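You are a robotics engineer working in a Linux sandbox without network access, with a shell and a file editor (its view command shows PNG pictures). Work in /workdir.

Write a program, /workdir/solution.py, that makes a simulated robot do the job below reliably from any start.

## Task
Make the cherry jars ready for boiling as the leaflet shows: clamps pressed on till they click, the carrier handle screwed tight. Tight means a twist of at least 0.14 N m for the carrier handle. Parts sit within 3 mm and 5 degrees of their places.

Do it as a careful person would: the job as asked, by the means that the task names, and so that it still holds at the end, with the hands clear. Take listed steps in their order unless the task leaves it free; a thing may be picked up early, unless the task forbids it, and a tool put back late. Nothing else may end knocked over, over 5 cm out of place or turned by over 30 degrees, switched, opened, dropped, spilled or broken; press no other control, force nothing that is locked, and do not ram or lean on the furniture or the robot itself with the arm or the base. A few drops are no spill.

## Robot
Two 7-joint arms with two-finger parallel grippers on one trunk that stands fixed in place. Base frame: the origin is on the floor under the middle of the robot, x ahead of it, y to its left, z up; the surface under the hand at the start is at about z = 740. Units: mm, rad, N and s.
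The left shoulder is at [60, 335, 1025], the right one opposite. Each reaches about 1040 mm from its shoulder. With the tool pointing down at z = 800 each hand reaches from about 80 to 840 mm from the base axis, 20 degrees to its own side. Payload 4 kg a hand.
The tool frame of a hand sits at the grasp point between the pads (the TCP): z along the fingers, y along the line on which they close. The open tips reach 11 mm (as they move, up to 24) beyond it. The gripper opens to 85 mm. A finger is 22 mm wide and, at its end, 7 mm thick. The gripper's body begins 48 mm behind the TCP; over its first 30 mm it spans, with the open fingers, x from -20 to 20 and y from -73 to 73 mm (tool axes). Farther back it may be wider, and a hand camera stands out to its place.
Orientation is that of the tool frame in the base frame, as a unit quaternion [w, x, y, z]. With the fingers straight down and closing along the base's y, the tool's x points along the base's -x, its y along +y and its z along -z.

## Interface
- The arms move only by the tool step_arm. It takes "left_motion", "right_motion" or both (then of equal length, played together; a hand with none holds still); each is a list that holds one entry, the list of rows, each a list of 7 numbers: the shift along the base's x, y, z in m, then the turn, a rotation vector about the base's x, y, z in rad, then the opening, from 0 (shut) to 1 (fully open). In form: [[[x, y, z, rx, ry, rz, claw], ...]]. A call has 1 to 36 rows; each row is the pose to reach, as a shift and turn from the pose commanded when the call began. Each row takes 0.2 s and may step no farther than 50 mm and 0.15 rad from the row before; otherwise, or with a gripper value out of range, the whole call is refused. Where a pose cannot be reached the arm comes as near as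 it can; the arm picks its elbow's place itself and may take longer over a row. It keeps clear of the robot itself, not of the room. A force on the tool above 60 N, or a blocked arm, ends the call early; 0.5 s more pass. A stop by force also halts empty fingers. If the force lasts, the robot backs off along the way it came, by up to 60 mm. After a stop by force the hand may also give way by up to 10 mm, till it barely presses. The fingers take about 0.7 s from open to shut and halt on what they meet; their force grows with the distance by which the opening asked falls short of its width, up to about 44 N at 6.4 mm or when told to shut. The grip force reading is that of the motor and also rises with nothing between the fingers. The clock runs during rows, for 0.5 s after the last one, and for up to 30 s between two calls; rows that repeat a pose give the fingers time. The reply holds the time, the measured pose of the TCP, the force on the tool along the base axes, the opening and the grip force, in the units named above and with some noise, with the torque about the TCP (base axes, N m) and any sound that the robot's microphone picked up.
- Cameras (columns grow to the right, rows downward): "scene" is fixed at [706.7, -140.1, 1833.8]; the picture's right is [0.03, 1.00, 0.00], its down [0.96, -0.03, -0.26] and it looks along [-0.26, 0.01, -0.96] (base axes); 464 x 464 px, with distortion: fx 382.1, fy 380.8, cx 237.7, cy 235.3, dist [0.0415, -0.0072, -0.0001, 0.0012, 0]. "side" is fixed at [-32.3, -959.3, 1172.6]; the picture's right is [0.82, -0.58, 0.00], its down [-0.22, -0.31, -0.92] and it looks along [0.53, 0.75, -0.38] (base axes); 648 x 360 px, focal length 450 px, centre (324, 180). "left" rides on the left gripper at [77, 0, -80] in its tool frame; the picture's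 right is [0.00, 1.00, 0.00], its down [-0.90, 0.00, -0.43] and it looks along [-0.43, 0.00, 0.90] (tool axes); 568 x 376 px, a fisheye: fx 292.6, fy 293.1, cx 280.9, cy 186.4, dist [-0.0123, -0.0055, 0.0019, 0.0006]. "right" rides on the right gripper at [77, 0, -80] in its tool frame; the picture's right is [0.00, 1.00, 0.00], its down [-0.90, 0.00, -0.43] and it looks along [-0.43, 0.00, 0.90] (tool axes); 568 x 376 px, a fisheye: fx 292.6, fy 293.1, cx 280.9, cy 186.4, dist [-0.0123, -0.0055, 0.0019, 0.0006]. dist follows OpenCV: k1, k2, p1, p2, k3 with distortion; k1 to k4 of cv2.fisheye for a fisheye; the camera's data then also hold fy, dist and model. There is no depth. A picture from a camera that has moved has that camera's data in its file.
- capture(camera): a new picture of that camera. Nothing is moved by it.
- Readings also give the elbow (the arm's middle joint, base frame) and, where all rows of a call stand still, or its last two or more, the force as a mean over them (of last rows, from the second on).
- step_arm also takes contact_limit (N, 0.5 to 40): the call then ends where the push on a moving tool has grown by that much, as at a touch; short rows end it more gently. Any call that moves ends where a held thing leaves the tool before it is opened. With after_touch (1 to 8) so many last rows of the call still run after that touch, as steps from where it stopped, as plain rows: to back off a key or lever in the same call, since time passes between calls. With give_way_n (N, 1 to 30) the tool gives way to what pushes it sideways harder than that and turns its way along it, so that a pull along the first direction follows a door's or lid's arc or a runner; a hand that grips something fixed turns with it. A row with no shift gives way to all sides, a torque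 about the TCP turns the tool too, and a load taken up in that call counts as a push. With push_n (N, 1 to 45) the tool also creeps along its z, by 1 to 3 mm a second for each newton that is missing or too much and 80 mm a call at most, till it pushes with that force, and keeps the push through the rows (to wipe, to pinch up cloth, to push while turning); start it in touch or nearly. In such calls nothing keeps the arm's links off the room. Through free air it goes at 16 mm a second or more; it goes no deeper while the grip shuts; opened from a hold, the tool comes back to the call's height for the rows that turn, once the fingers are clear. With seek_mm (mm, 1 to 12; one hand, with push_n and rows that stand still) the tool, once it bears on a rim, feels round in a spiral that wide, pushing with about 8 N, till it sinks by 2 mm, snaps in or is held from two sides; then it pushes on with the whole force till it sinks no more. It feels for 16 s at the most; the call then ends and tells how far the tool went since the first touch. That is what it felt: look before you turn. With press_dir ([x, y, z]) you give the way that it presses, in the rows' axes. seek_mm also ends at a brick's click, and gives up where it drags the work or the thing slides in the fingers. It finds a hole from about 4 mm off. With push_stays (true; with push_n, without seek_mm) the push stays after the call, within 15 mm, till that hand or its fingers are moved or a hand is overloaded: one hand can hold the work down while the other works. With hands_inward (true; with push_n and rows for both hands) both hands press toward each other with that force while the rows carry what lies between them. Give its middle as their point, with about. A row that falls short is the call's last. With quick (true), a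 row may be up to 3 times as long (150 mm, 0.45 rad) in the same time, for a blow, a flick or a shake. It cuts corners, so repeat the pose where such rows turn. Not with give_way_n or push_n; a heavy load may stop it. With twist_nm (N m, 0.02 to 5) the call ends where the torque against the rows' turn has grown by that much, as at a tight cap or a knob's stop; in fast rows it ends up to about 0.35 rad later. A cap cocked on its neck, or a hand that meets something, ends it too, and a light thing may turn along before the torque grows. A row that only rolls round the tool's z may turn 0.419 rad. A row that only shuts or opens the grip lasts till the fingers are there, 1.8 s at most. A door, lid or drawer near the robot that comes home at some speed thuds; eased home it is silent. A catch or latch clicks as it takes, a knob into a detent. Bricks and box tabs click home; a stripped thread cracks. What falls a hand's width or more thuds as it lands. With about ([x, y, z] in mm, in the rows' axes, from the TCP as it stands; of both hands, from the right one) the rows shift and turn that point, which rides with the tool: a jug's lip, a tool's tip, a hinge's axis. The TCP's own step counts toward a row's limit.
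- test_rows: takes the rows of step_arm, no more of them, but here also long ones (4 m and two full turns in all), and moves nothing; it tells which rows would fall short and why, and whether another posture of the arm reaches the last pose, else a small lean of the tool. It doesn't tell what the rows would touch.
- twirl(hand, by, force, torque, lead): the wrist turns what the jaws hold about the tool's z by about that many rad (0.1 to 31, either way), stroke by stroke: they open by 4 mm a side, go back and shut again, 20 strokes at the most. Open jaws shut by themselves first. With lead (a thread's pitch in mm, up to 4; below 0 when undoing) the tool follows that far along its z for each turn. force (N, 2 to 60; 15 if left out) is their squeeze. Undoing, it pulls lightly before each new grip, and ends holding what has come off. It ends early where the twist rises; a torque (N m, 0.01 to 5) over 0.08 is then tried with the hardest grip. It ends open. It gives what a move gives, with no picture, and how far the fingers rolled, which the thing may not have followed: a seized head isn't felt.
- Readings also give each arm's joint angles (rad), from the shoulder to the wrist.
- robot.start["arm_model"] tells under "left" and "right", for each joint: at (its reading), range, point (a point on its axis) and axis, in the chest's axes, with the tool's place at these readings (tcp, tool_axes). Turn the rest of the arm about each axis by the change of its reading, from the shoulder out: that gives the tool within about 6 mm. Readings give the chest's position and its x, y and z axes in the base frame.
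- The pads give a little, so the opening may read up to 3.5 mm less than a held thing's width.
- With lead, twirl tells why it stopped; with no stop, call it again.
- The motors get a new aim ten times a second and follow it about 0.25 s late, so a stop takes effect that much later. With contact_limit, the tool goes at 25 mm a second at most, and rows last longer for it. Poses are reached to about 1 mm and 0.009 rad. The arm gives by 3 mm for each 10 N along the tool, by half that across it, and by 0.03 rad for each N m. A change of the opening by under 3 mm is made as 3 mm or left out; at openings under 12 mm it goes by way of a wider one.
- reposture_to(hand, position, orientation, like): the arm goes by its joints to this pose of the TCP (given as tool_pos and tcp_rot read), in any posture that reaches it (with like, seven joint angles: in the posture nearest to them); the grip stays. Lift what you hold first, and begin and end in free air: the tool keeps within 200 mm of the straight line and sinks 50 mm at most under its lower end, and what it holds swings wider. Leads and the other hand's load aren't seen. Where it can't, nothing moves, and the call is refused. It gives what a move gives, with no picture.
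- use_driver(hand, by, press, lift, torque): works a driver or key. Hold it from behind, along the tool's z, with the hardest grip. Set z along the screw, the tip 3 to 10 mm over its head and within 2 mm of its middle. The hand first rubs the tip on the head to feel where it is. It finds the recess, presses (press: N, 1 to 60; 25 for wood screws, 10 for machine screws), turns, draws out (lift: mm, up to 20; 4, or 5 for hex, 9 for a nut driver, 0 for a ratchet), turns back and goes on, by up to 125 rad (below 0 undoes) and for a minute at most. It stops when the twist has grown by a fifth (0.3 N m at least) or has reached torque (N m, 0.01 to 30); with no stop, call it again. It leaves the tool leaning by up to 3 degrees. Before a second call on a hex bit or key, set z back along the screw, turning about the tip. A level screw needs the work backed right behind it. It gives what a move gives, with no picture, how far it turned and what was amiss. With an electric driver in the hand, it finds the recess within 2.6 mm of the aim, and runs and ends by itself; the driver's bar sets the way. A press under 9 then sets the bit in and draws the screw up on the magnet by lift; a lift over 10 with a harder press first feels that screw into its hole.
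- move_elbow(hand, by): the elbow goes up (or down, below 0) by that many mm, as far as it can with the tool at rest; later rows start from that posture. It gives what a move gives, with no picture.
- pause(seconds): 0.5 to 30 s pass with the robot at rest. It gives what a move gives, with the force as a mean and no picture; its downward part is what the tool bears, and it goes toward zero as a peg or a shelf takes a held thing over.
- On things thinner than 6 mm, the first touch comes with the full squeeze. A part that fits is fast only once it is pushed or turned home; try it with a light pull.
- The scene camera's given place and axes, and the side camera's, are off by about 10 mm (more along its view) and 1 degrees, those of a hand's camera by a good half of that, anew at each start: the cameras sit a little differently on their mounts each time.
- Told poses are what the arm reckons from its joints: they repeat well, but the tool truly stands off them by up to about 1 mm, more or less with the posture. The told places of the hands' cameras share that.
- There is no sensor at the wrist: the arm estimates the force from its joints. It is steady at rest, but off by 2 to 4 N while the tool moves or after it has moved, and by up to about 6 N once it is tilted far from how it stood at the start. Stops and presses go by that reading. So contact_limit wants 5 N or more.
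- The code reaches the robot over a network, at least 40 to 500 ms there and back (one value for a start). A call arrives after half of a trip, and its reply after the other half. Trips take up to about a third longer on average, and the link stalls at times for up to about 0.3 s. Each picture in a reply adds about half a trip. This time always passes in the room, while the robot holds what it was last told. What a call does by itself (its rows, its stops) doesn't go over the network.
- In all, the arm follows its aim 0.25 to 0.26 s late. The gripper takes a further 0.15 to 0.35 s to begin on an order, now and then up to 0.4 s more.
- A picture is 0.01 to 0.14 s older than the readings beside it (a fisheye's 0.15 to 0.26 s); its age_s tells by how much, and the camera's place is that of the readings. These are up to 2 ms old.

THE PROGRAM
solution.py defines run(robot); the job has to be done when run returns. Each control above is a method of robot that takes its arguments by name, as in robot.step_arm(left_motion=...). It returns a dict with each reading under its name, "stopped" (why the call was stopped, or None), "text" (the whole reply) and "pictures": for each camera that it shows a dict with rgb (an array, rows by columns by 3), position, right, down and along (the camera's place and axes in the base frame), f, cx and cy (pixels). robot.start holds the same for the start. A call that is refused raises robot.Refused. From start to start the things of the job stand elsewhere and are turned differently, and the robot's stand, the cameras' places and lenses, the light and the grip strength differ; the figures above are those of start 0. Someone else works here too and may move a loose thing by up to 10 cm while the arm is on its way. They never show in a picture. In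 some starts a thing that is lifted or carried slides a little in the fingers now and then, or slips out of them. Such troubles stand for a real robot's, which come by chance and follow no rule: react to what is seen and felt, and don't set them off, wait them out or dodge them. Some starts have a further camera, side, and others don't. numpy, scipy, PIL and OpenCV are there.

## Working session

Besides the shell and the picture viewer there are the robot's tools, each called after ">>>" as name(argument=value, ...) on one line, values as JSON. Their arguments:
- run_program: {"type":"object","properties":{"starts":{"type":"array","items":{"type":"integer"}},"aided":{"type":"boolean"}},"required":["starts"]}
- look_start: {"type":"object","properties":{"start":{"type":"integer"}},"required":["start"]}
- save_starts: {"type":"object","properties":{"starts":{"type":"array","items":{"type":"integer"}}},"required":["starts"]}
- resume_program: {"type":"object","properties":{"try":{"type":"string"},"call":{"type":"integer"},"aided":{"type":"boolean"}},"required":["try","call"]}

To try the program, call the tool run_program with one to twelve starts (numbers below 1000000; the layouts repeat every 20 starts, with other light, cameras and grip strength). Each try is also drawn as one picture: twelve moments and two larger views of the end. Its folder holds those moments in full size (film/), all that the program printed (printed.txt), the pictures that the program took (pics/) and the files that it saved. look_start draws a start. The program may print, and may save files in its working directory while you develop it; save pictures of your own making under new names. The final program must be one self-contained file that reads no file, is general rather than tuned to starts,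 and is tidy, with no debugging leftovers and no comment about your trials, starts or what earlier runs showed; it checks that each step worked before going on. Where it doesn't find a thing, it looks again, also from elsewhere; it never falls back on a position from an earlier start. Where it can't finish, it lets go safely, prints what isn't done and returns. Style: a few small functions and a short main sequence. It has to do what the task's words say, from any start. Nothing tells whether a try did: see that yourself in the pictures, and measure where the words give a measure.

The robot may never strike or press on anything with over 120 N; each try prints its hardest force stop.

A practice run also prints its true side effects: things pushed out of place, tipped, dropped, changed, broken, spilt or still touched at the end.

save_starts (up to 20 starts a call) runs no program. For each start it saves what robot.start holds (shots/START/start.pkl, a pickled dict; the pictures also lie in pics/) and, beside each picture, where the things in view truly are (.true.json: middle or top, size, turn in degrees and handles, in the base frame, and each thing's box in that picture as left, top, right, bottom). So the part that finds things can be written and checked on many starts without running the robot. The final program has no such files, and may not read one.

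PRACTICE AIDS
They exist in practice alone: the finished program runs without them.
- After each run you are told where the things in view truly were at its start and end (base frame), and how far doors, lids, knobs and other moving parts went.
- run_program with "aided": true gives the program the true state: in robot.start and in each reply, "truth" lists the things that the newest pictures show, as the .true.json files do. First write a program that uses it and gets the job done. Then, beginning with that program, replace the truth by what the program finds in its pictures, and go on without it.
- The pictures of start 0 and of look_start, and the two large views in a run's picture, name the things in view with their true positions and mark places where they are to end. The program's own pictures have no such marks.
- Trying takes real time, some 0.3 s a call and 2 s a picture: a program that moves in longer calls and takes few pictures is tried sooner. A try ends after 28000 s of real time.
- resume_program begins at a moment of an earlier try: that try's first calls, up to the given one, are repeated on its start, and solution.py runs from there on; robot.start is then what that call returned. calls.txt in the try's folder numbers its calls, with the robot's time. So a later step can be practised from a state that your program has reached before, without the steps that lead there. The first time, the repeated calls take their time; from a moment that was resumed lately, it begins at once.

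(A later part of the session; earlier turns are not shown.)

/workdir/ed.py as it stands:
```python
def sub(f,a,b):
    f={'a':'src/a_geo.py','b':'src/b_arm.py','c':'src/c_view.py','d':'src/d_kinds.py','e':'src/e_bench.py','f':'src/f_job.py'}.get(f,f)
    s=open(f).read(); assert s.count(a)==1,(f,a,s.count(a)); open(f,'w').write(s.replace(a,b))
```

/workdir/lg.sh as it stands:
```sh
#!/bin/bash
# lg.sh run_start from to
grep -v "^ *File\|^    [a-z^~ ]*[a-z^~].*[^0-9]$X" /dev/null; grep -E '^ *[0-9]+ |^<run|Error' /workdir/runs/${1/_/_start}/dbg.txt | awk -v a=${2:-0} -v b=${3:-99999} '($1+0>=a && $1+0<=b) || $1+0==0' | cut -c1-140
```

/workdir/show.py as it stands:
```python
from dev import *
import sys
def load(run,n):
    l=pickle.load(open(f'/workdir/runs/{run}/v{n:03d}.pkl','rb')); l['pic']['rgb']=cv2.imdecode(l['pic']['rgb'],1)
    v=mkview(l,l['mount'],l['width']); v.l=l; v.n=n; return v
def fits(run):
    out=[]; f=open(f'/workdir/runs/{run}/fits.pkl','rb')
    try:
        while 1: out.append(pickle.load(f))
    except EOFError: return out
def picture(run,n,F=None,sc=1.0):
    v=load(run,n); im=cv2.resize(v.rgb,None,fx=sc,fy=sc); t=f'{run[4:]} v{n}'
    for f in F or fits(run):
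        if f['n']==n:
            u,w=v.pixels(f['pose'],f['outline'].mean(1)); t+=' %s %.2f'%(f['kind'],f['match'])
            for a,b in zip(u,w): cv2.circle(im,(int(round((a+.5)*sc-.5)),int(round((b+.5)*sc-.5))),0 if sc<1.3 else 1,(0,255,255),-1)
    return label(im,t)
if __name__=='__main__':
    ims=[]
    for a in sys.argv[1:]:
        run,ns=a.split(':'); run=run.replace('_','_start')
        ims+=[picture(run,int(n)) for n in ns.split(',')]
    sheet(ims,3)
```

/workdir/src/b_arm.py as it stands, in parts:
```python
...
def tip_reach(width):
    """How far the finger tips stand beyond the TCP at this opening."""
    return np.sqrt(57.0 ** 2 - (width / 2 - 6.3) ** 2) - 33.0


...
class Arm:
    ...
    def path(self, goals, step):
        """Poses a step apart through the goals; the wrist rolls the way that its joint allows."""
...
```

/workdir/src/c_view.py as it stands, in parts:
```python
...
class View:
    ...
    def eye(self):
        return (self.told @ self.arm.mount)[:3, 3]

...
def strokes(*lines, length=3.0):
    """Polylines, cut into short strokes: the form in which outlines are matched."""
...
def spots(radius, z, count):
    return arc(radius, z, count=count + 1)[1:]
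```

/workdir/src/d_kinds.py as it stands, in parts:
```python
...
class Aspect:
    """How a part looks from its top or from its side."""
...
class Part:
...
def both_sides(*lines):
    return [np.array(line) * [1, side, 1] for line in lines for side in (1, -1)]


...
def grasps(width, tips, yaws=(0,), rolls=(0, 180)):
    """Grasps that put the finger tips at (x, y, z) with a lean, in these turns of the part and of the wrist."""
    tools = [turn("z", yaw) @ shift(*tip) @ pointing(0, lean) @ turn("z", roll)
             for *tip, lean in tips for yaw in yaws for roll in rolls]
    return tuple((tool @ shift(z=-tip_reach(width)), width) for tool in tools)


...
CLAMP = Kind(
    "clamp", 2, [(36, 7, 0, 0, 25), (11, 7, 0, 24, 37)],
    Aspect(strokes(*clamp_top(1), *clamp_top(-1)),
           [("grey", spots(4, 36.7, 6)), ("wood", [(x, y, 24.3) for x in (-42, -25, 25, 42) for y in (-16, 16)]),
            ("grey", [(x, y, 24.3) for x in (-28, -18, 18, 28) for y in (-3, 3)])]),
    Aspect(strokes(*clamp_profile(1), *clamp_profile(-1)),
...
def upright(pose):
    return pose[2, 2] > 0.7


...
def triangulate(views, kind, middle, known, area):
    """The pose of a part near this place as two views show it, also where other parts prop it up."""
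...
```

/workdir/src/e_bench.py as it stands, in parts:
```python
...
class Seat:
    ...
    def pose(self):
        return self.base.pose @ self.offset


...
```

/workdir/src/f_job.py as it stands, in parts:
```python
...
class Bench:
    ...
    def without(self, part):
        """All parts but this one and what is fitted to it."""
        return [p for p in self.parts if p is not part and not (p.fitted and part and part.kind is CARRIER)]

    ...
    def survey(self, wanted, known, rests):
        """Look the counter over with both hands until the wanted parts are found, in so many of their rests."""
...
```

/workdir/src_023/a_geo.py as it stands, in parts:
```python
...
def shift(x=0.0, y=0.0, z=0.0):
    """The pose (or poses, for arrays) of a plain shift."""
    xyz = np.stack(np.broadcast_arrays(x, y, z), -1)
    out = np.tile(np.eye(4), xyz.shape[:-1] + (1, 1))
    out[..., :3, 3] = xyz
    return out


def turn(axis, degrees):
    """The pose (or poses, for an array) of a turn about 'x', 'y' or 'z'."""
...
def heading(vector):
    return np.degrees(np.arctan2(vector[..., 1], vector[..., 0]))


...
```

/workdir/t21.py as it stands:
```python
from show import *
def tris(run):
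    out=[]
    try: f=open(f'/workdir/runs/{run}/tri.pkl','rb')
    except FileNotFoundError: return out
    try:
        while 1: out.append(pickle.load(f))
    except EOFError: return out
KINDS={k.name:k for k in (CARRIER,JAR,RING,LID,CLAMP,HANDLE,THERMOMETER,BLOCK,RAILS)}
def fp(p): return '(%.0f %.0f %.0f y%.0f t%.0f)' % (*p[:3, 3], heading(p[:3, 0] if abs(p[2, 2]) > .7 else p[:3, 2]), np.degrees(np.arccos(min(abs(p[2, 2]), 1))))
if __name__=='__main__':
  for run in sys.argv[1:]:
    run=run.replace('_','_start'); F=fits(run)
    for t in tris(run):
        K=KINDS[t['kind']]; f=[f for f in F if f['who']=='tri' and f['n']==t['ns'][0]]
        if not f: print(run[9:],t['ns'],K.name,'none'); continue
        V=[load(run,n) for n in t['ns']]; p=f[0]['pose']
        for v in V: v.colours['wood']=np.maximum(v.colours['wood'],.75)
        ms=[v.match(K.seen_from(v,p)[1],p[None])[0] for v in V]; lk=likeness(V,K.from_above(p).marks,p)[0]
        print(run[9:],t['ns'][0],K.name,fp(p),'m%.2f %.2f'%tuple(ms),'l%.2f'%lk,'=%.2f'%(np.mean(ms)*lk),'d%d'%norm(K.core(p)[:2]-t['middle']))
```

View /workdir/v/a.png

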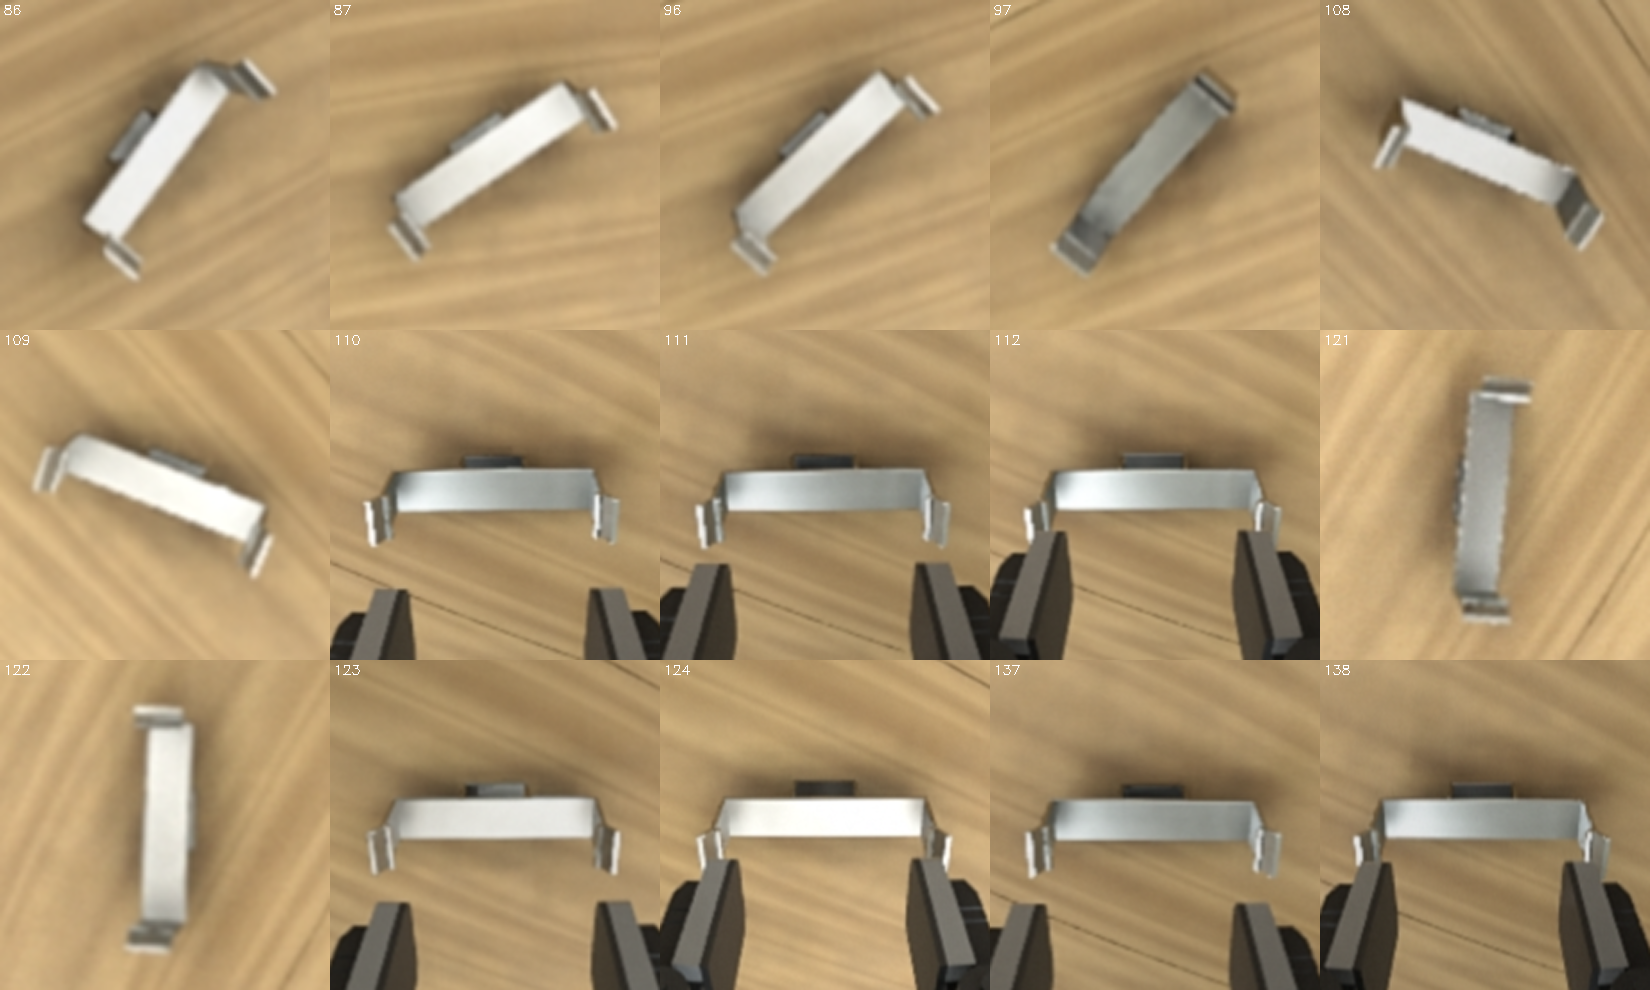

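```bash
cd /workdir; cp -r src src_025; cat > /tmp/e1.py <<'EOF'
from ed import sub
sub('d', '''    """How a part looks from its top or from its side."""''', '''    """How a part looks from its top, its side or its foot."""''')
sub('d', '''    sway: float = 0.5 ''', '''    foot: Aspect = None
    sway: float = 0.5 ''')
sub('d', '''        return self.top if upright(pose) or not self.side else self.side
''', '''        if self.foot and pose[2, 2] < -0.7:
            return self.foot
        return self.top if upright(pose) or not self.side else self.side
''')
sub('d', '''        facing = heading(eye) if''', '''        aspect = self.foot if self.foot and (eye[2] < -2 * aside or pose[2, 2] < -0.7) else aspect
        facing = heading(eye) if''')
sub('d', '''def handle_profile(out):''', '''def clamp_foot(end):
    """One half of the clamp as seen from its foot."""
    lines = both_sides([(0, 6.7, 23.7), (31.7, 6.7, 23.7), (31.7, 6.7, 6), (35.4, 6.7, 0.5), (35.4, 0, 0.5)])
    return [line * [end, 1, 1] for line in lines]


def handle_profile(out):''')
sub('d', '''    [shift(y=24, z=7) @ turn("x", 90), shift()],''', '''    [shift(y=24, z=7) @ turn("x", 90), shift(), shift(z=37) @ turn("x", 180)],''')
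sub('d', '''grasps(14.5, [(1.5, 0, 30, 90)], [-110, -70], (90, 270)))
''', '''grasps(14.5, [(1.5, 0, 30, 90)], [-110, -70], (90, 270))
    + grasps(67, [(2.3, 0, 26, 135)], [-90]),
    foot=Aspect(strokes(*clamp_foot(1), *clamp_foot(-1)),
                [("grey", spots(4, 23.7, 6)), ("wood", [(x, y, 23.7) for x in (-48, -20, 20, 48) for y in (-16, 16)]),
                 ("grey", [(x, y, z) for x, z in ((-33.5, 2), (-20, 24), (20, 24), (33.5, 2)) for y in (-3, 3)])]))
''')
sub('d', '''def upright(pose):
    return pose[2, 2] > 0.7''', '''def upright(pose):
    """Whether a part stands, on its foot or on its top, rather than lies."""
    return abs(pose[2, 2]) > 0.7''')
sub('f', '''self.survey([part.kind], self.without(part), 2)[0]''', '''self.survey([part.kind], self.without(part), 3)[0]''')
EOF
python /tmp/e1.py; cat dev.py | head -60; cat t24.py; cat debug.py | head -120; python - <<'EOF'
from dev import *
np.set_printoptions(precision=2,suppress=True)
for g,w in CLAMP.makeshifts: 
    print(w, (g@shift(z=tip_reach(w)))[:3,3], g[:3,2])
EOF
```

```text
from data import *
import types
src=''.join(open(f).read() for f in sorted(glob.glob('/workdir/src/[a-d]_*.py')))
exec(src)
MOUNTS=pickle.load(open('/workdir/mounts.pkl','rb'))
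M2=pickle.load(open("/workdir/mounts2.pkl","rb"))
def holemount(i): return M2[i]
def oldmount(i):
    m=MOUNTS[i,'right'].copy(); m[3:]=np.degrees(m[3:]); return nudge(m)
def mkview(l,mount,width=85.,fingers=False):
    a=types.SimpleNamespace(pose=l['pose'],width=l.get('width',width),mount=mount,side=l['side'],robot=types.SimpleNamespace(capture=lambda camera:{'pictures':{camera:l['pic']}}))
    v=View(a,fingers); v.rgb=l['pic']['rgb']; return v
def draw(v,outline,pose,half=80,sc=3,col=(0,255,255),centre=None):
    u,w=v.pixels(pose,outline.mean(1))
    c=np.array([(u.min()+u.max())/2,(w.min()+w.max())/2] if centre is None else centre).round().astype(int)
    M=np.array([[sc,0,(half-c[0])*sc],[0,sc,(half-c[1])*sc]],float)
    im=cv2.warpAffine(v.rgb,M,(int(2*half*sc),)*2,flags=cv2.INTER_CUBIC)
    for a,b in zip(u,w): cv2.circle(im,(int(round((a-c[0]+half)*sc)),int(round((b-c[1]+half)*sc))),1,col,-1)
    return im
def label(im,t): cv2.putText(im,t,(3,14),cv2.FONT_HERSHEY_SIMPLEX,0.45,(255,255,255),1); return im
def views(tags,side='right',starts=range(20)):
    for i in starts:
        for l in log(i) or []:
            if l['side']==side and l['tag'] in tags: yield i,l,mkview(l,holemount(i))
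def face(v,p): return shift(*p)@turn('z',heading(v.eye-p))
def tune(shape,p,items,spread,keys=None,rounds=3,rng=1.5):
    for it in range(rounds):
        F=shape(**p); fit=[v.fit(F,g,spread) for v,g in items]
        D=np.array([(inv(g)@f[0])[:3,3] for (v,g),f in zip(items,fit)])
        print(p,D.mean(0).round(2),D.std(0).round(2),np.percentile([f[1] for f in fit],[0,10,50,100]).round(2))
        if it==rounds-1: break
        poses=[f[0]@shift(*-D.mean(0)) for f in fit]
        for k in list(keys or p)*2:
            c=p[k]+np.linspace(-rng,rng,13)
            sc=[]
            for x in c:
                F=shape(**{**p,k:x}); sc.append(sum(v.match(v.edges,F,q[None])[0] for (v,g),q in zip(items,poses)))
            p[k]=round(float(c[np.argmax(sc)]),2)
    return p,fit
def slim(v):
    v.colours=None; v.all_edges=None; v.clear=None; return v
def nearest(l,name): return min((t for t in l['truth'] if t['name']==name),key=lambda t:np.hypot(*(t['centre'][:2]-l['pose'][:2,3])))
from t21 import *
ims=[]
for a in sys.argv[1:]:
    run,n=a.split(':'); run=run.replace('_','_start')
    t=[t for t in tris(run) if t['ns'][0]==int(n)][0]; K=KINDS[t['kind']]; V=[load(run,n) for n in t['ns']]
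    try: p=triangulate(V,K,t['middle'],[Part(KINDS[k],q,fi) for k,q,fi in t['known']],np.array([(215,-800),(890,450)]))
    except Lost: print(a,'lost'); continue
    print(a,fp(p),[round(float(v.match(K.seen_from(v,p)[1],p[None])[0]),2) for v in V],[[round(float(v.share(c,p,q)[0]),2) for c,q in K.from_above(p).marks] for v in V])
    for v in V: ims.append(label(draw(v,K.seen_from(v,p)[1],p,70,2.5),a))
sheet(ims,4)


# ---- DEBUG ----
import pickle as _pk, time as _tm, traceback as _tb, sys as _sys
cv2.setNumThreads(1)
_D = dict(n=0, t=0, truth=None, last=shift(), log=open('dbg.txt', 'w'), q=open('joints.txt', 'w'))
def _say(*a):
    print('%4.0f' % _D['t'], *a, file=_D['log'], flush=True)
def _f(p): return '(%.1f %.1f %.1f y%.0f t%.0f)' % (*p[:3, 3], heading(p[:3, 0] if abs(p[2, 2]) > .7 else p[:3, 2]), np.degrees(np.arccos(min(abs(p[2, 2]), 1))))
_vi = View.__init__
def _vinit(self, arm, fingers=False):
    _vi(self, arm, fingers); _D['n'] += 1; self.n = _D['n']
    pic = dict(self.lens); pic['rgb'] = cv2.imencode('.png', pic['rgb'])[1]
    _pk.dump(dict(side=arm.side, pic=pic, pose=arm.pose, width=arm.width, mount=arm.mount, t=_D['t'], load=arm.load and arm.load.part.kind.name), open('v%03d.pkl' % self.n, 'wb'))
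View.__init__ = _vinit
_vf = fit
def fit(sights, guess, spread, pivot, *a, **k):
    p, m = _vf(sights, guess, spread, pivot, *a, **k)
    fr = _sys._getframe(1); who = fr.f_code.co_name; L = fr.f_locals
    if who == 'locate': who = fr.f_back.f_code.co_name
    if who == 'sighting':
        who = 'look'
        if fr.f_back.f_back.f_locals.get('alike') is not None and gap(p, _D['last']) < 3: return p, m
        _D['last'] = p
    if who not in ('search', '<listcomp>', 'sight_holes', 'triangulate'):
        kind = L.get('kind') or getattr(L.get('part'), 'kind', None); name = kind.name if kind else '-'
        d = inv(pivot) @ p @ inv(guess) @ pivot
        _say('  v%d' % sights[0][0].n, who, name, _f(p), 'm%.2f' % m, 'd', d[:3, 3].round(1), Rotation.from_matrix(d[:3, :3]).as_rotvec(degrees=True).round(1))
        for v, o in sights: _pk.dump(dict(n=v.n, who=who, kind=name, guess=guess, pose=p, match=m, outline=o), open('fits.pkl', 'ab'))
    return p, m
_tri = triangulate
def triangulate(views, kind, middle, known, area):
    _pk.dump(dict(ns=[v.n for v in views], kind=kind.name, middle=middle, known=[(p.kind.name, p.pose, p.fitted) for p in known]), open('tri.pkl', 'ab'))
    p = _tri(views, kind, middle, known, area); S = [kind.seen_from(v, p) for v in views]
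    m = np.mean([v.match(o, p[None]) for v, o in S])
    _say('  v%d,%d' % tuple(v.n for v in views), 'tri', kind.name, _f(p), 'm%.2f' % m)
    for v, o in S: _pk.dump(dict(n=v.n, who='tri', kind=kind.name, guess=p, pose=p, match=m, outline=o), open('fits.pkl', 'ab'))
    return p
_an = Arm.note
def _note(self, reply):
    _an(self, reply); _D['t'] = reply['time']; self.reply = dict(reply, stopped=reply.get('stopped'))
    print('%4.0f' % _D['t'], self.side, _f(self.pose), np.degrees(reply[self.side + '_joint angles']).round(), 'w%.1f' % self.width, np.round(reply[self.side + '_force']), file=_D['q'], flush=True)
    heard = [l for l in reply['text'].split('\n') if 'heard' in l]
    if reply.get('stopped') or heard: _say('   !', self.side, _f(self.pose), 'w%.1f' % self.width, np.round(reply[self.side + '_force']), str(reply['stopped']).replace('the force on the tool changed by as much as was asked', 'touch').replace('stopped in ', '').split(';')[0][:60], *heard)
Arm.note = _note
_uw = Arm.unwind
def _unwind(self, goal, h): _say('   unwind', self.side, self.joints.round()); _uw(self, goal, h); _say('   unwound', self.joints.round())
Arm.unwind = _unwind
_am = Arm.move
def _move(self, *goals, **k):
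    try: return _am(self, *goals, **k)
    finally:
        g = list(self.path(goals[-1:], 1000))[-1] if goals else self.pose
        q = self.joints.round()
        ang = np.degrees(Rotation.from_matrix((inv(g) @ self.pose)[:3, :3]).magnitude())
        if not self.reply['stopped'] and (norm(g[:3, 3] - self.pose[:3, 3]) > 2.5 or ang > 2) and 'contact_limit' not in k or abs(q[4]) > 120 or q[5] < -10 or q[1] < 2:
            _say('   short', self.side, _f(g), _f(self.pose), 'ang%.0f' % ang, q, np.round(self.posture(g)))
Arm.move = _move
_ps = Setback.__init__
def _sinit(self, *a): _ps(self, *a); _say('SETBACK', *a)
Setback.__init__ = _sinit
def _wrap(name):
    fn = getattr(Bench, name)
    def w(self, *a, **k):
        _say(name, *[x.side if isinstance(x, Arm) else x.kind.name + _f(x.pose) if isinstance(x, Part) else x.name if isinstance(x, Kind) else 'seat' + _f(x.pose) if isinstance(x, Seat) else '' for x in a])
        r = fn(self, *a, **k)
        if name in ('take', 'set_down'): _say('  ->', r, _f(a[0].pose), 'w%.1f' % a[0].width)
        if name == 'survey':
            for p in r: _say('  ', p.kind.name, _f(p.pose))
        return r
    setattr(Bench, name, w)
for _n in ('survey', 'calibrate', 'take', 'set_down', 'install', 'press_home', 'screw_tight', 'draw_out', 'let_go', 'find_again'):
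    if hasattr(Bench, _n): _wrap(_n)
_run = run
def run(robot):
    try: _run(robot)
    except Exception as e:
        _say(_tb.format_exc()); print('FAILED', repr(e)[:150])
    _say('cpu', _tm.process_time())
22 [-0.   2.3 30.8] [ 0.   -0.71 -0.71]
22 [-0.   2.3 30.8] [ 0.   -0.71 -0.71]
22 [ 0.  -1.5 38.3] [ 0.   -0.94 -0.34]
22 [ 0.  -1.5 38.3] [ 0.   -0.94 -0.34]
22 [ 0.  -5.3 38.8] [ 0. -1.  0.]
22 [ 0.  -5.3 38.8] [ 0. -1.  0.]
22 [ 0.  -1.5 43.3] [ 0.   -0.94  0.34]
22 [ 0.  -1.5 43.3] [ 0.   -0.94  0.34]
14.5 [ 0.  -5.3 30. ] [ 0. -1.  0.]
14.5 [ 0.  -5.3 30. ] [ 0. -1.  0.]
14.5 [-0.51 -1.41 30.  ] [-0.34 -0.94  0.  ]
14.5 [-0.51 -1.41 30.  ] [-0.34 -0.94  0.  ]
14.5 [ 0.51 -1.41 30.  ] [ 0.34 -0.94  0.  ]
14.5 [ 0.51 -1.41 30.  ] [ 0.34 -0.94  0.  ]
67 [ 0.  -2.3 26. ] [ 0.   -0.71  0.71]
67 [ 0.  -2.3 26. ] [ 0.   -0.71  0.71]
```

```bash
cd /workdir; python - <<'EOF'
from ed import sub
sub('d','grasps(67, [(2.3, 0, 26, 135)], [-90])','grasps(67, [(-2.3, 0, 26, 135)], [-90])')
sub('/workdir/debug.py','np.arccos(min(abs(p[2, 2]), 1))','np.arccos(np.clip(p[2, 2] * (-1 if p[2, 3] > 790 and p[2, 2] < 0 and abs(p[2, 3] - 777) > 1 else 1), -1, 1))')
EOF
cat t21.py; python - <<'EOF'
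from t21 import *
print([t['ns'] for t in tris('025_start75')])
EOF
```

```text
from show import *
def tris(run):
    out=[]
    try: f=open(f'/workdir/runs/{run}/tri.pkl','rb')
    except FileNotFoundError: return out
    try:
        while 1: out.append(pickle.load(f))
    except EOFError: return out
KINDS={k.name:k for k in (CARRIER,JAR,RING,LID,CLAMP,HANDLE,THERMOMETER,BLOCK,RAILS)}
def fp(p): return '(%.0f %.0f %.0f y%.0f t%.0f)' % (*p[:3, 3], heading(p[:3, 0] if abs(p[2, 2]) > .7 else p[:3, 2]), np.degrees(np.arccos(min(abs(p[2, 2]), 1))))
if __name__=='__main__':
  for run in sys.argv[1:]:
    run=run.replace('_','_start'); F=fits(run)
    for t in tris(run):
        K=KINDS[t['kind']]; f=[f for f in F if f['who']=='tri' and f['n']==t['ns'][0]]
        if not f: print(run[9:],t['ns'],K.name,'none'); continue
        V=[load(run,n) for n in t['ns']]; p=f[0]['pose']
        for v in V: v.colours['wood']=np.maximum(v.colours['wood'],.75)
        ms=[v.match(K.seen_from(v,p)[1],p[None])[0] for v in V]; lk=likeness(V,K.from_above(p).marks,p)[0]
        print(run[9:],t['ns'][0],K.name,fp(p),'m%.2f %.2f'%tuple(ms),'l%.2f'%lk,'=%.2f'%(np.mean(ms)*lk),'d%d'%norm(K.core(p)[:2]-t['middle']))
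[[86, 87], [96, 97], [98, 99], [108, 109], [121, 122], [125, 126], [135, 136], [139, 140], [149, 150], [159, 160], [161, 162], [171, 172]]
```

```bash
cd /workdir; sed -i 's/np.arccos(min(abs(p\[2, 2\]), 1))/np.arccos(np.clip(p[2, 2], -1, 1))/' t21.py; time OMP_NUM_THREADS=1 python t24.py 025_75:86 025_75:96 025_75:98 025_75:108 025_75:121 025_75:125 025_75:135 025_75:139
```

```text
025_75:86 (372 143 777 y116 t180) [0.56, 0.63] [[1.0, 1.0, 0.99], [1.0, 1.0, 0.97]]
025_75:96 (371 144 777 y117 t180) [0.65, 0.55] [[1.0, 1.0, 1.0], [1.0, 1.0, 0.99]]
025_75:98 (371 146 777 y117 t180) [0.46, 0.54] [[1.0, 0.94, 1.0], [1.0, 1.0, 1.0]]
025_75:108 (370 145 777 y116 t180) [0.47, 0.58] [[1.0, 0.97, 1.0], [1.0, 1.0, 0.98]]
025_75:121 (370 143 777 y116 t180) [0.53, 0.62] [[1.0, 1.0, 0.99], [1.0, 1.0, 1.0]]
025_75:125 (369 142 777 y116 t180) [0.52, 0.41] [[1.0, 1.0, 1.0], [1.0, 1.0, 1.0]]
025_75:135 (369 142 777 y117 t180) [0.49, 0.49] [[1.0, 1.0, 0.97], [1.0, 1.0, 1.0]]
025_75:139 (370 143 777 y115 t180) [0.58, 0.52] [[1.0, 1.0, 1.0], [1.0, 1.0, 1.0]]
real	0m39.640s
user	0m40.503s
sys	0m0.827s
```

View /workdir/v/a.png

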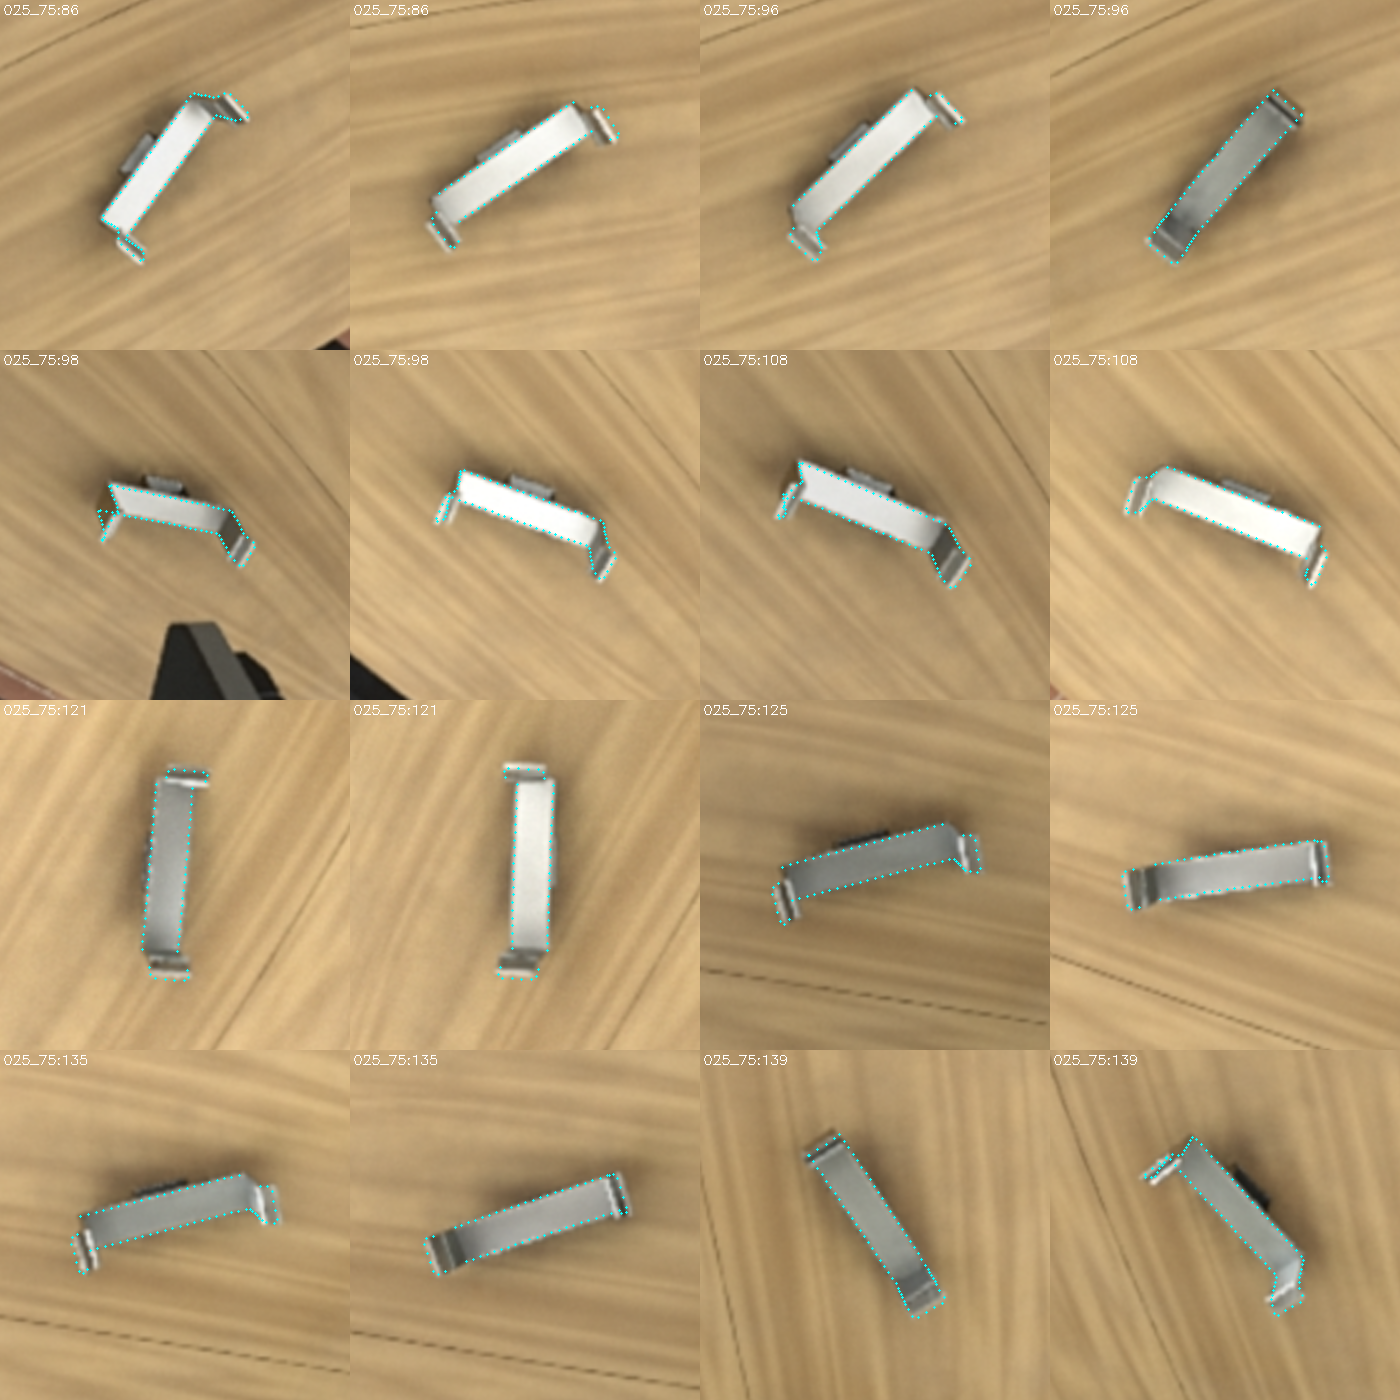

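```bash
cd /workdir; cat > t37.py <<'EOF'
from t21 import *
from multiprocessing import Pool
import os
jobs=[]
for r in sorted(glob.glob('runs/02*')):
    run=os.path.basename(r)
    if run=='025_start75': continue
    for t in tris(run):
        if t['kind']==sys.argv[1]: jobs.append((run,t))
def go(j):
    run,t=j; K=KINDS[t['kind']]; V=[load(run,n) for n in t['ns']]
    old=[f['pose'] for f in fits(run) if f['who']=='tri' and f['n']==t['ns'][0]]
    try: p=fp(triangulate(V,K,t['middle'],[Part(KINDS[k],q,fi) for k,q,fi in t['known']],np.array([(215,-800),(890,450)])))
    except Lost: p='lost'
    return run,t['ns'][0],fp(old[0]) if old else 'lost',p
for r in Pool(4).imap(go,jobs): print(*r)
EOF
nproc; OMP_NUM_THREADS=1 python t37.py clamp; ./lg.sh 025_68 | grep -n -B12 -A22 "does not go"; ./lg.sh 025_72 | grep -B14 -A25 "does not go"
```

```text
2
020_start1 110 (547 -52 747 y11 t90) (547 -52 747 y11 t90)
020_start11 75 (451 33 747 y-174 t90) (451 33 747 y-174 t90)
020_start12 71 (586 -311 742 y66 t16) (632 -154 740 y123 t0)
020_start12 75 (422 -450 778 y-75 t122) (467 -193 777 y147 t180)
020_start12 78 (588 -324 739 y61 t24) (582 -309 770 y57 t151)
020_start13 71 (618 -130 740 y-2 t0) (618 -130 740 y-2 t0)
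020_start3 61 (178 -41 736 y97 t42) (378 -156 740 y79 t0)
020_start3 81 (45 -333 790 y53 t0) (275 -315 755 y82 t88)
020_start3 83 (78 -377 762 y60 t0) lost
020_start3 89 (276 -325 742 y81 t91) (277 -325 747 y81 t90)
020_start3 109 (189 -264 832 y13 t0) (278 -321 747 y82 t90)
020_start3 111 (90 -355 790 y63 t0) (277 -323 747 y82 t90)
020_start5 71 (478 -13 747 y-176 t90) (478 -13 747 y-176 t90)
020_start5 85 (339 123 747 y19 t90) (339 123 747 y19 t90)
020_start9 77 (650 37 747 y160 t90) (650 37 747 y160 t90)
021_start37 86 (613 -16 747 y-146 t90) (613 -16 747 y-146 t90)
021_start37 90 (612 -16 747 y-145 t90) (612 -16 747 y-145 t90)
021_start37 102 (613 -17 747 y-146 t90) (613 -17 747 y-146 t90)
021_start37 106 (612 -18 747 y-145 t90) (612 -18 747 y-145 t90)
021_start37 110 (612 -18 747 y-146 t90) (735 -104 777 y-3 t180)
021_start37 122 (614 -18 747 y-148 t90) (614 -18 747 y-148 t90)
021_start37 126 (612 -16 747 y-145 t90) (612 -16 747 y-145 t90)
023_start41 87 (351 312 747 y142 t90) (351 312 747 y142 t90)
024_start50 69 (491 -170 740 y121 t0) (491 -170 740 y121 t0)
024_start51 68 (310 -82 747 y118 t90) (310 -82 747 y118 t90)
024_start55 66 (449 -136 740 y120 t0) (449 -136 740 y120 t0)
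024_start55 79 (448 -136 740 y120 t0) (448 -136 740 y120 t0)
024_start58 86 (569 -198 818 y17 t0) (569 -198 818 y17 t0)
024_start58 92 (570 -199 818 y18 t0) (570 -199 818 y18 t0)
35- 138    ! right (785.6 -307.8 834.7 y-7 t15) w58.2 [-1. -0. -1.] row 8 (right hand): touch
36- 143    ! right (784.1 -308.0 834.9 y-7 t15) w58.2 [ 1. -1. -0.] row 8 (right hand): touch
37- 148    ! right (783.8 -309.3 834.8 y-7 t15) w58.2 [ 1. -0.  0.] row 8 (right hand): touch
38- 154    ! right (785.0 -309.7 834.9 y-8 t15) w58.2 [-0.  1. -0.] row 8 (right hand): touch
39- 159    ! right (785.8 -308.5 834.7 y-7 t15) w58.2 [-1.  0.  0.] row 8 (right hand): touch
40- 165    ! right (786.1 -306.3 834.7 y-8 t15) w58.2 [ 1. -1.  0.] row 8 (right hand): touch
41- 170    ! right (784.6 -306.7 834.5 y-7 t15) w58.2 [ 1. -1.  1.] row 7 (right hand): touch
42- 176    ! right (782.6 -307.9 834.6 y-7 t15) w58.2 [ 2.  0. -0.] row 8 (right hand): touch
43- 181    ! right (782.7 -309.7 834.8 y-7 t15) w58.2 [ 2. -0. -3.] row 8 (right hand): touch
44- 186    ! right (783.6 -310.3 834.6 y-8 t15) w58.2 [ 1.  0. -3.] row 8 (right hand): touch
45- 191    ! right (785.8 -310.9 834.6 y-7 t15) w58.2 [-0.  0. -2.] row 7 (right hand): touch
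46- 196    ! right (787.1 -308.6 834.6 y-7 t15) w58.2 [-0.  0. -0.] row 8 (right hand): touch
47: 197 SETBACK the jar does not go into its place
48- 197 let_go
49- 197 set_down right seat(556.3 -194.5 740.0 y64 t0)
50- 202   v19 carry jar (556.3 -193.1 806.9 y64 t1) m0.48 d [-1.5 -0.4  7.6] [ 0.1  0.4 -0.2]
51- 208    ! right (557.5 -195.0 824.5 y63 t15) w58.2 [-1. -1. -2.] row 16 (right hand): touch
52- 208   -> None (557.5 -195.0 824.5 y63 t15) w58.2
53- 211 find_again jar(557.0 -195.0 740.0 y64 t0) 
54- 220   v20,21 tri jar (557.2 -194.5 740.0 y12 t0) m0.54
55- 220 install jar(557.2 -194.5 740.0 y12 t0) seat(786.8 -308.7 750.0 y-112 t0)
56- 220 take right jar(557.2 -194.5 740.0 y87 t0)  
57- 232   v22 look jar (557.0 -194.8 740.0 y87 t0) m0.48 d [-0.2 -0.3  0. ] [ 0.  0. -0.]
58- 234   v23 look jar (556.9 -195.3 740.0 y87 t0) m0.51 d [-0.1 -0.5  0. ] [ 0.  0. -0.]
59- 240   -> True (557.1 -195.0 815.3 y87 t15) w58.2
60- 240 set_down right seat(786.8 -308.7 750.0 y-7 t0)
61- 247   v24 carry jar (788.0 -309.4 815.3 y-7 t0) m0.40 d [ 0.8  0.  -0.3] [ 0.4  0.2 -0.2]
62- 249   v25 look carrier (727.6 -284.9 740.0 y-112 t0) m0.49 d [ 0.1 -0.4  0. ] [ 0.   0.  -0.2]
63- 254    ! right (786.8 -308.7 825.5 y-7 t15) w58.2 [-1. -2. -1.] row 12 (right hand): touch
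64- 254   -> None (786.8 -308.7 825.5 y-7 t15) w58.2
65- 258   v26 look carrier (727.6 -285.0 740.0 y-112 t0) m0.79 d [-0.  -0.1  0. ] [ 0.   0.  -0.1]
66- 258   v26 check jar (787.5 -309.1 750.0 y-112 t0) m0.33 d [-0.6  0.5  0. ] [0. 0. 0.]
67- 258 install jar(655.7 44.8 740.0 y8 t0) seat(719.2 -221.6 750.0 y-112 t0)
68- 258 take right jar(655.7 44.8 740.0 y53 t0)  
69- 264   v27 look jar (653.2 42.4 740.0 y53 t0) m0.49 d [-2.5 -2.4  0. ] [0. 0. 0.]
 914   v113 look carrier (677.8 -349.7 740.0 y-148 t0) m0.66 d [-0.8 -2.3  0. ] [ 0.   0.  -0.1]
 917    ! right (678.5 -348.6 973.2 y32 t0) w18.1 [ 0.  4. -3.] row 7 (right hand): touch
 921    ! right (679.0 -347.6 978.3 y31 t1) w18.1 [2. 1. 0.] row 6 (right hand): touch
 925    ! right (677.4 -348.6 978.9 y32 t1) w17.6 [ 0.  1. -2.] row 6 (right hand): touch
 928    ! right (676.3 -350.6 981.8 y32 t1) w17.6 [-0. -0.  0.] row 4 (right hand): touch
 932    ! right (678.5 -349.5 979.4 y32 t0) w17.6 [-3.  0. -1.] row 5 (right hand): touch
 936    ! right (679.3 -349.0 978.6 y32 t0) w17.6 [ 0. -1. -0.] row 5 (right hand): touch
 940    ! right (679.7 -347.6 968.0 y32 t0) w17.6 [-0.  1.  0.] row 8 (right hand): touch
 946    ! right (678.0 -347.0 958.4 y32 t1) w17.6 [ 2.  2. -3.] row 13 (right hand): touch
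 949    ! right (677.2 -347.7 979.5 y32 t1) w17.6 [ 0. -2. -0.] row 6 (right hand): touch
 953    ! right (675.2 -350.3 981.8 y31 t1) w17.6 [ 0. -2. -0.] row 4 (right hand): touch
 956    ! right (677.4 -352.0 981.8 y32 t0) w17.6 [1. 0. 0.] row 5 (right hand): touch
 960    ! right (679.9 -350.1 979.6 y32 t0) w17.6 [-1. -0.  1.] row 5 (right hand): touch
 964    ! right (680.6 -349.3 979.7 y32 t0) w17.6 [1. 2. 2.] row 5 (right hand): touch
 965 SETBACK the thermometer does not go into its place
 965 let_go
 965 set_down right seat(600.4 -617.8 745.0 y81 t0)
 971   v114 carry thermometer (599.8 -618.7 917.3 y81 t1) m0.35 d [-0.3  0.  -0.6] [0.2 0.2 0.1]
 976    ! right (600.1 -619.0 844.4 y-99 t0) w17.6 [-0.  0.  0.] row 16 (right hand): touch
 976   -> None (600.1 -619.0 844.4 y-99 t0) w17.6
 979 find_again thermometer(599.3 -618.9 745.0 y81 t0) 
 986   v115,116 tri thermometer (599.1 -619.7 745.6 y0 t5) m0.64
 986 install thermometer(599.1 -619.7 745.6 y0 t5) seat(677.8 -349.7 830.0 y-148 t0)
 986 take right thermometer(599.1 -619.7 745.6 y0 t5)  
 994   v117 look thermometer (598.6 -619.2 745.6 y0 t5) m0.60 d [-0.4  0.4  0. ] [0. 0. 0.]
 995   v118 look thermometer (599.2 -619.4 745.6 y0 t5) m0.51 d [ 0.6 -0.2  0. ] [0. 0. 0.]
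 999   -> True (608.4 -620.3 844.8 y0 t5) w18.1
 999 set_down right seat(677.8 -349.7 830.0 y-118 t0)
1006   v119 carry thermometer (677.7 -349.7 917.0 y-118 t0) m0.47 d [-0.7  0.4  0. ] [ 0.2  0.2 -0. ]
1007   v120 look carrier (679.1 -347.4 740.0 y-148 t0) m0.67 d [1.3 2.3 0. ] [0.  0.  0.2]
1014    ! right (678.9 -347.8 930.1 y-118 t0) w18.1 [1. 1. 3.] row 25 (right hand): touch
1014   -> None (678.9 -347.8 930.1 y-118 t0) w18.1
1017   v121 look carrier (678.7 -347.3 740.0 y-148 t0) m0.66 d [-0.4  0.1  0. ] [0. 0. 0.]
1017   v121 check thermometer (678.7 -347.3 830.0 y-148 t0) m0.51 d [-0. -0.  0.] [ 0.  0. -0.]
1018 cpu 103.830638791
```

```bash
cd /workdir; ./lg.sh 025_68 100 140; echo; ./lg.sh 025_72 830 917;  OMP_NUM_THREADS=1 python t24.py 021_37:110 020_12:75 020_12:78 020_12:71
```

```text
   0 survey   
 102   v14 look carrier (725.8 -285.0 740.0 y8 t0) m0.81 d [-1.2  1.6  0. ] [0.  0.  0.2]
 102 install jar(558.6 -192.6 740.0 y4 t0) seat(786.5 -308.8 750.0 y-112 t0)
 102 take right jar(558.6 -192.6 740.0 y64 t0)  
 113   v15 look jar (556.3 -194.7 740.0 y64 t0) m0.46 d [-2.3 -2.2  0. ] [0. 0. 0.]
 115   v16 look jar (556.3 -194.5 740.0 y64 t0) m0.49 d [-0.   0.3  0. ] [0. 0. 0.]
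 121   -> True (556.1 -194.2 815.7 y64 t15) w58.2
 121 set_down right seat(786.5 -308.8 750.0 y-7 t0)
 126   v17 carry jar (789.8 -310.0 814.8 y-7 t1) m0.33 d [ 2.3 -0.2 -0.1] [-0.   0.2 -0. ]
 128   v18 look carrier (727.6 -284.5 740.0 y-112 t0) m0.55 d [0.3 0.1 0. ] [0. 0. 0.]
 133    ! right (784.5 -308.5 834.8 y-8 t15) w58.2 [-2.  0. -0.] row 8 (right hand): touch
 138    ! right (785.6 -307.8 834.7 y-7 t15) w58.2 [-1. -0. -1.] row 8 (right hand): touch

   0 survey   
 891    ! right (678.4 -347.1 886.1 y-1 t1) w50.5 [2. 1. 1.] the twist at the wrist rose to the torque asked for
 893   v109 look carrier (678.6 -347.4 740.0 y-148 t0) m0.68 d [ 0.3 -0.1  0. ] [ 0.   0.  -0.2]
 893   v109 check handle (678.4 -347.7 754.0 y-148 t0) m0.63 d [0.3 0.1 0. ] [ 0.  0. -0.]
 893 install thermometer(599.1 -619.6 745.0 y81 t0) seat(678.6 -347.4 830.0 y-148 t0)
 893 take right thermometer(599.1 -619.6 745.0 y81 t0)  
 900   v110 look thermometer (600.7 -618.3 745.0 y81 t0) m0.55 d [1.6 1.3 0. ] [0. 0. 0.]
 902   v111 look thermometer (600.4 -617.8 745.0 y81 t0) m0.47 d [-0.3  0.5  0. ] [0. 0. 0.]
 906   -> True (600.3 -618.1 844.9 y-99 t0) w18.1
 906 set_down right seat(678.6 -347.4 830.0 y-148 t0)
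 913   v112 carry thermometer (678.6 -347.0 917.7 y-148 t0) m0.41 d [-0.5  0.1 -0.4] [0.3 0.2 0.1]
 914   v113 look carrier (677.8 -349.7 740.0 y-148 t0) m0.66 d [-0.8 -2.3  0. ] [ 0.   0.  -0.1]
 917    ! right (678.5 -348.6 973.2 y32 t0) w18.1 [ 0.  4. -3.] row 7 (right hand): touch
021_37:110 (735 -104 777 y-3 t180) [0.33, 0.5] [[1.0, 0.91, 1.0], [1.0, 0.9, 1.0]]
020_12:75 (467 -193 777 y147 t180) [0.59, 0.63] [[1.0, 0.97, 1.0], [1.0, 0.97, 1.0]]
020_12:78 (582 -309 770 y57 t151) [0.44, 0.42] [[1.0, 0.88, 1.0], [1.0, 0.88, 1.0]]
020_12:71 (632 -154 740 y123 t0) [0.6, 0.63] [[1.0, 1.0, 1.0], [1.0, 1.0, 1.0]]
```

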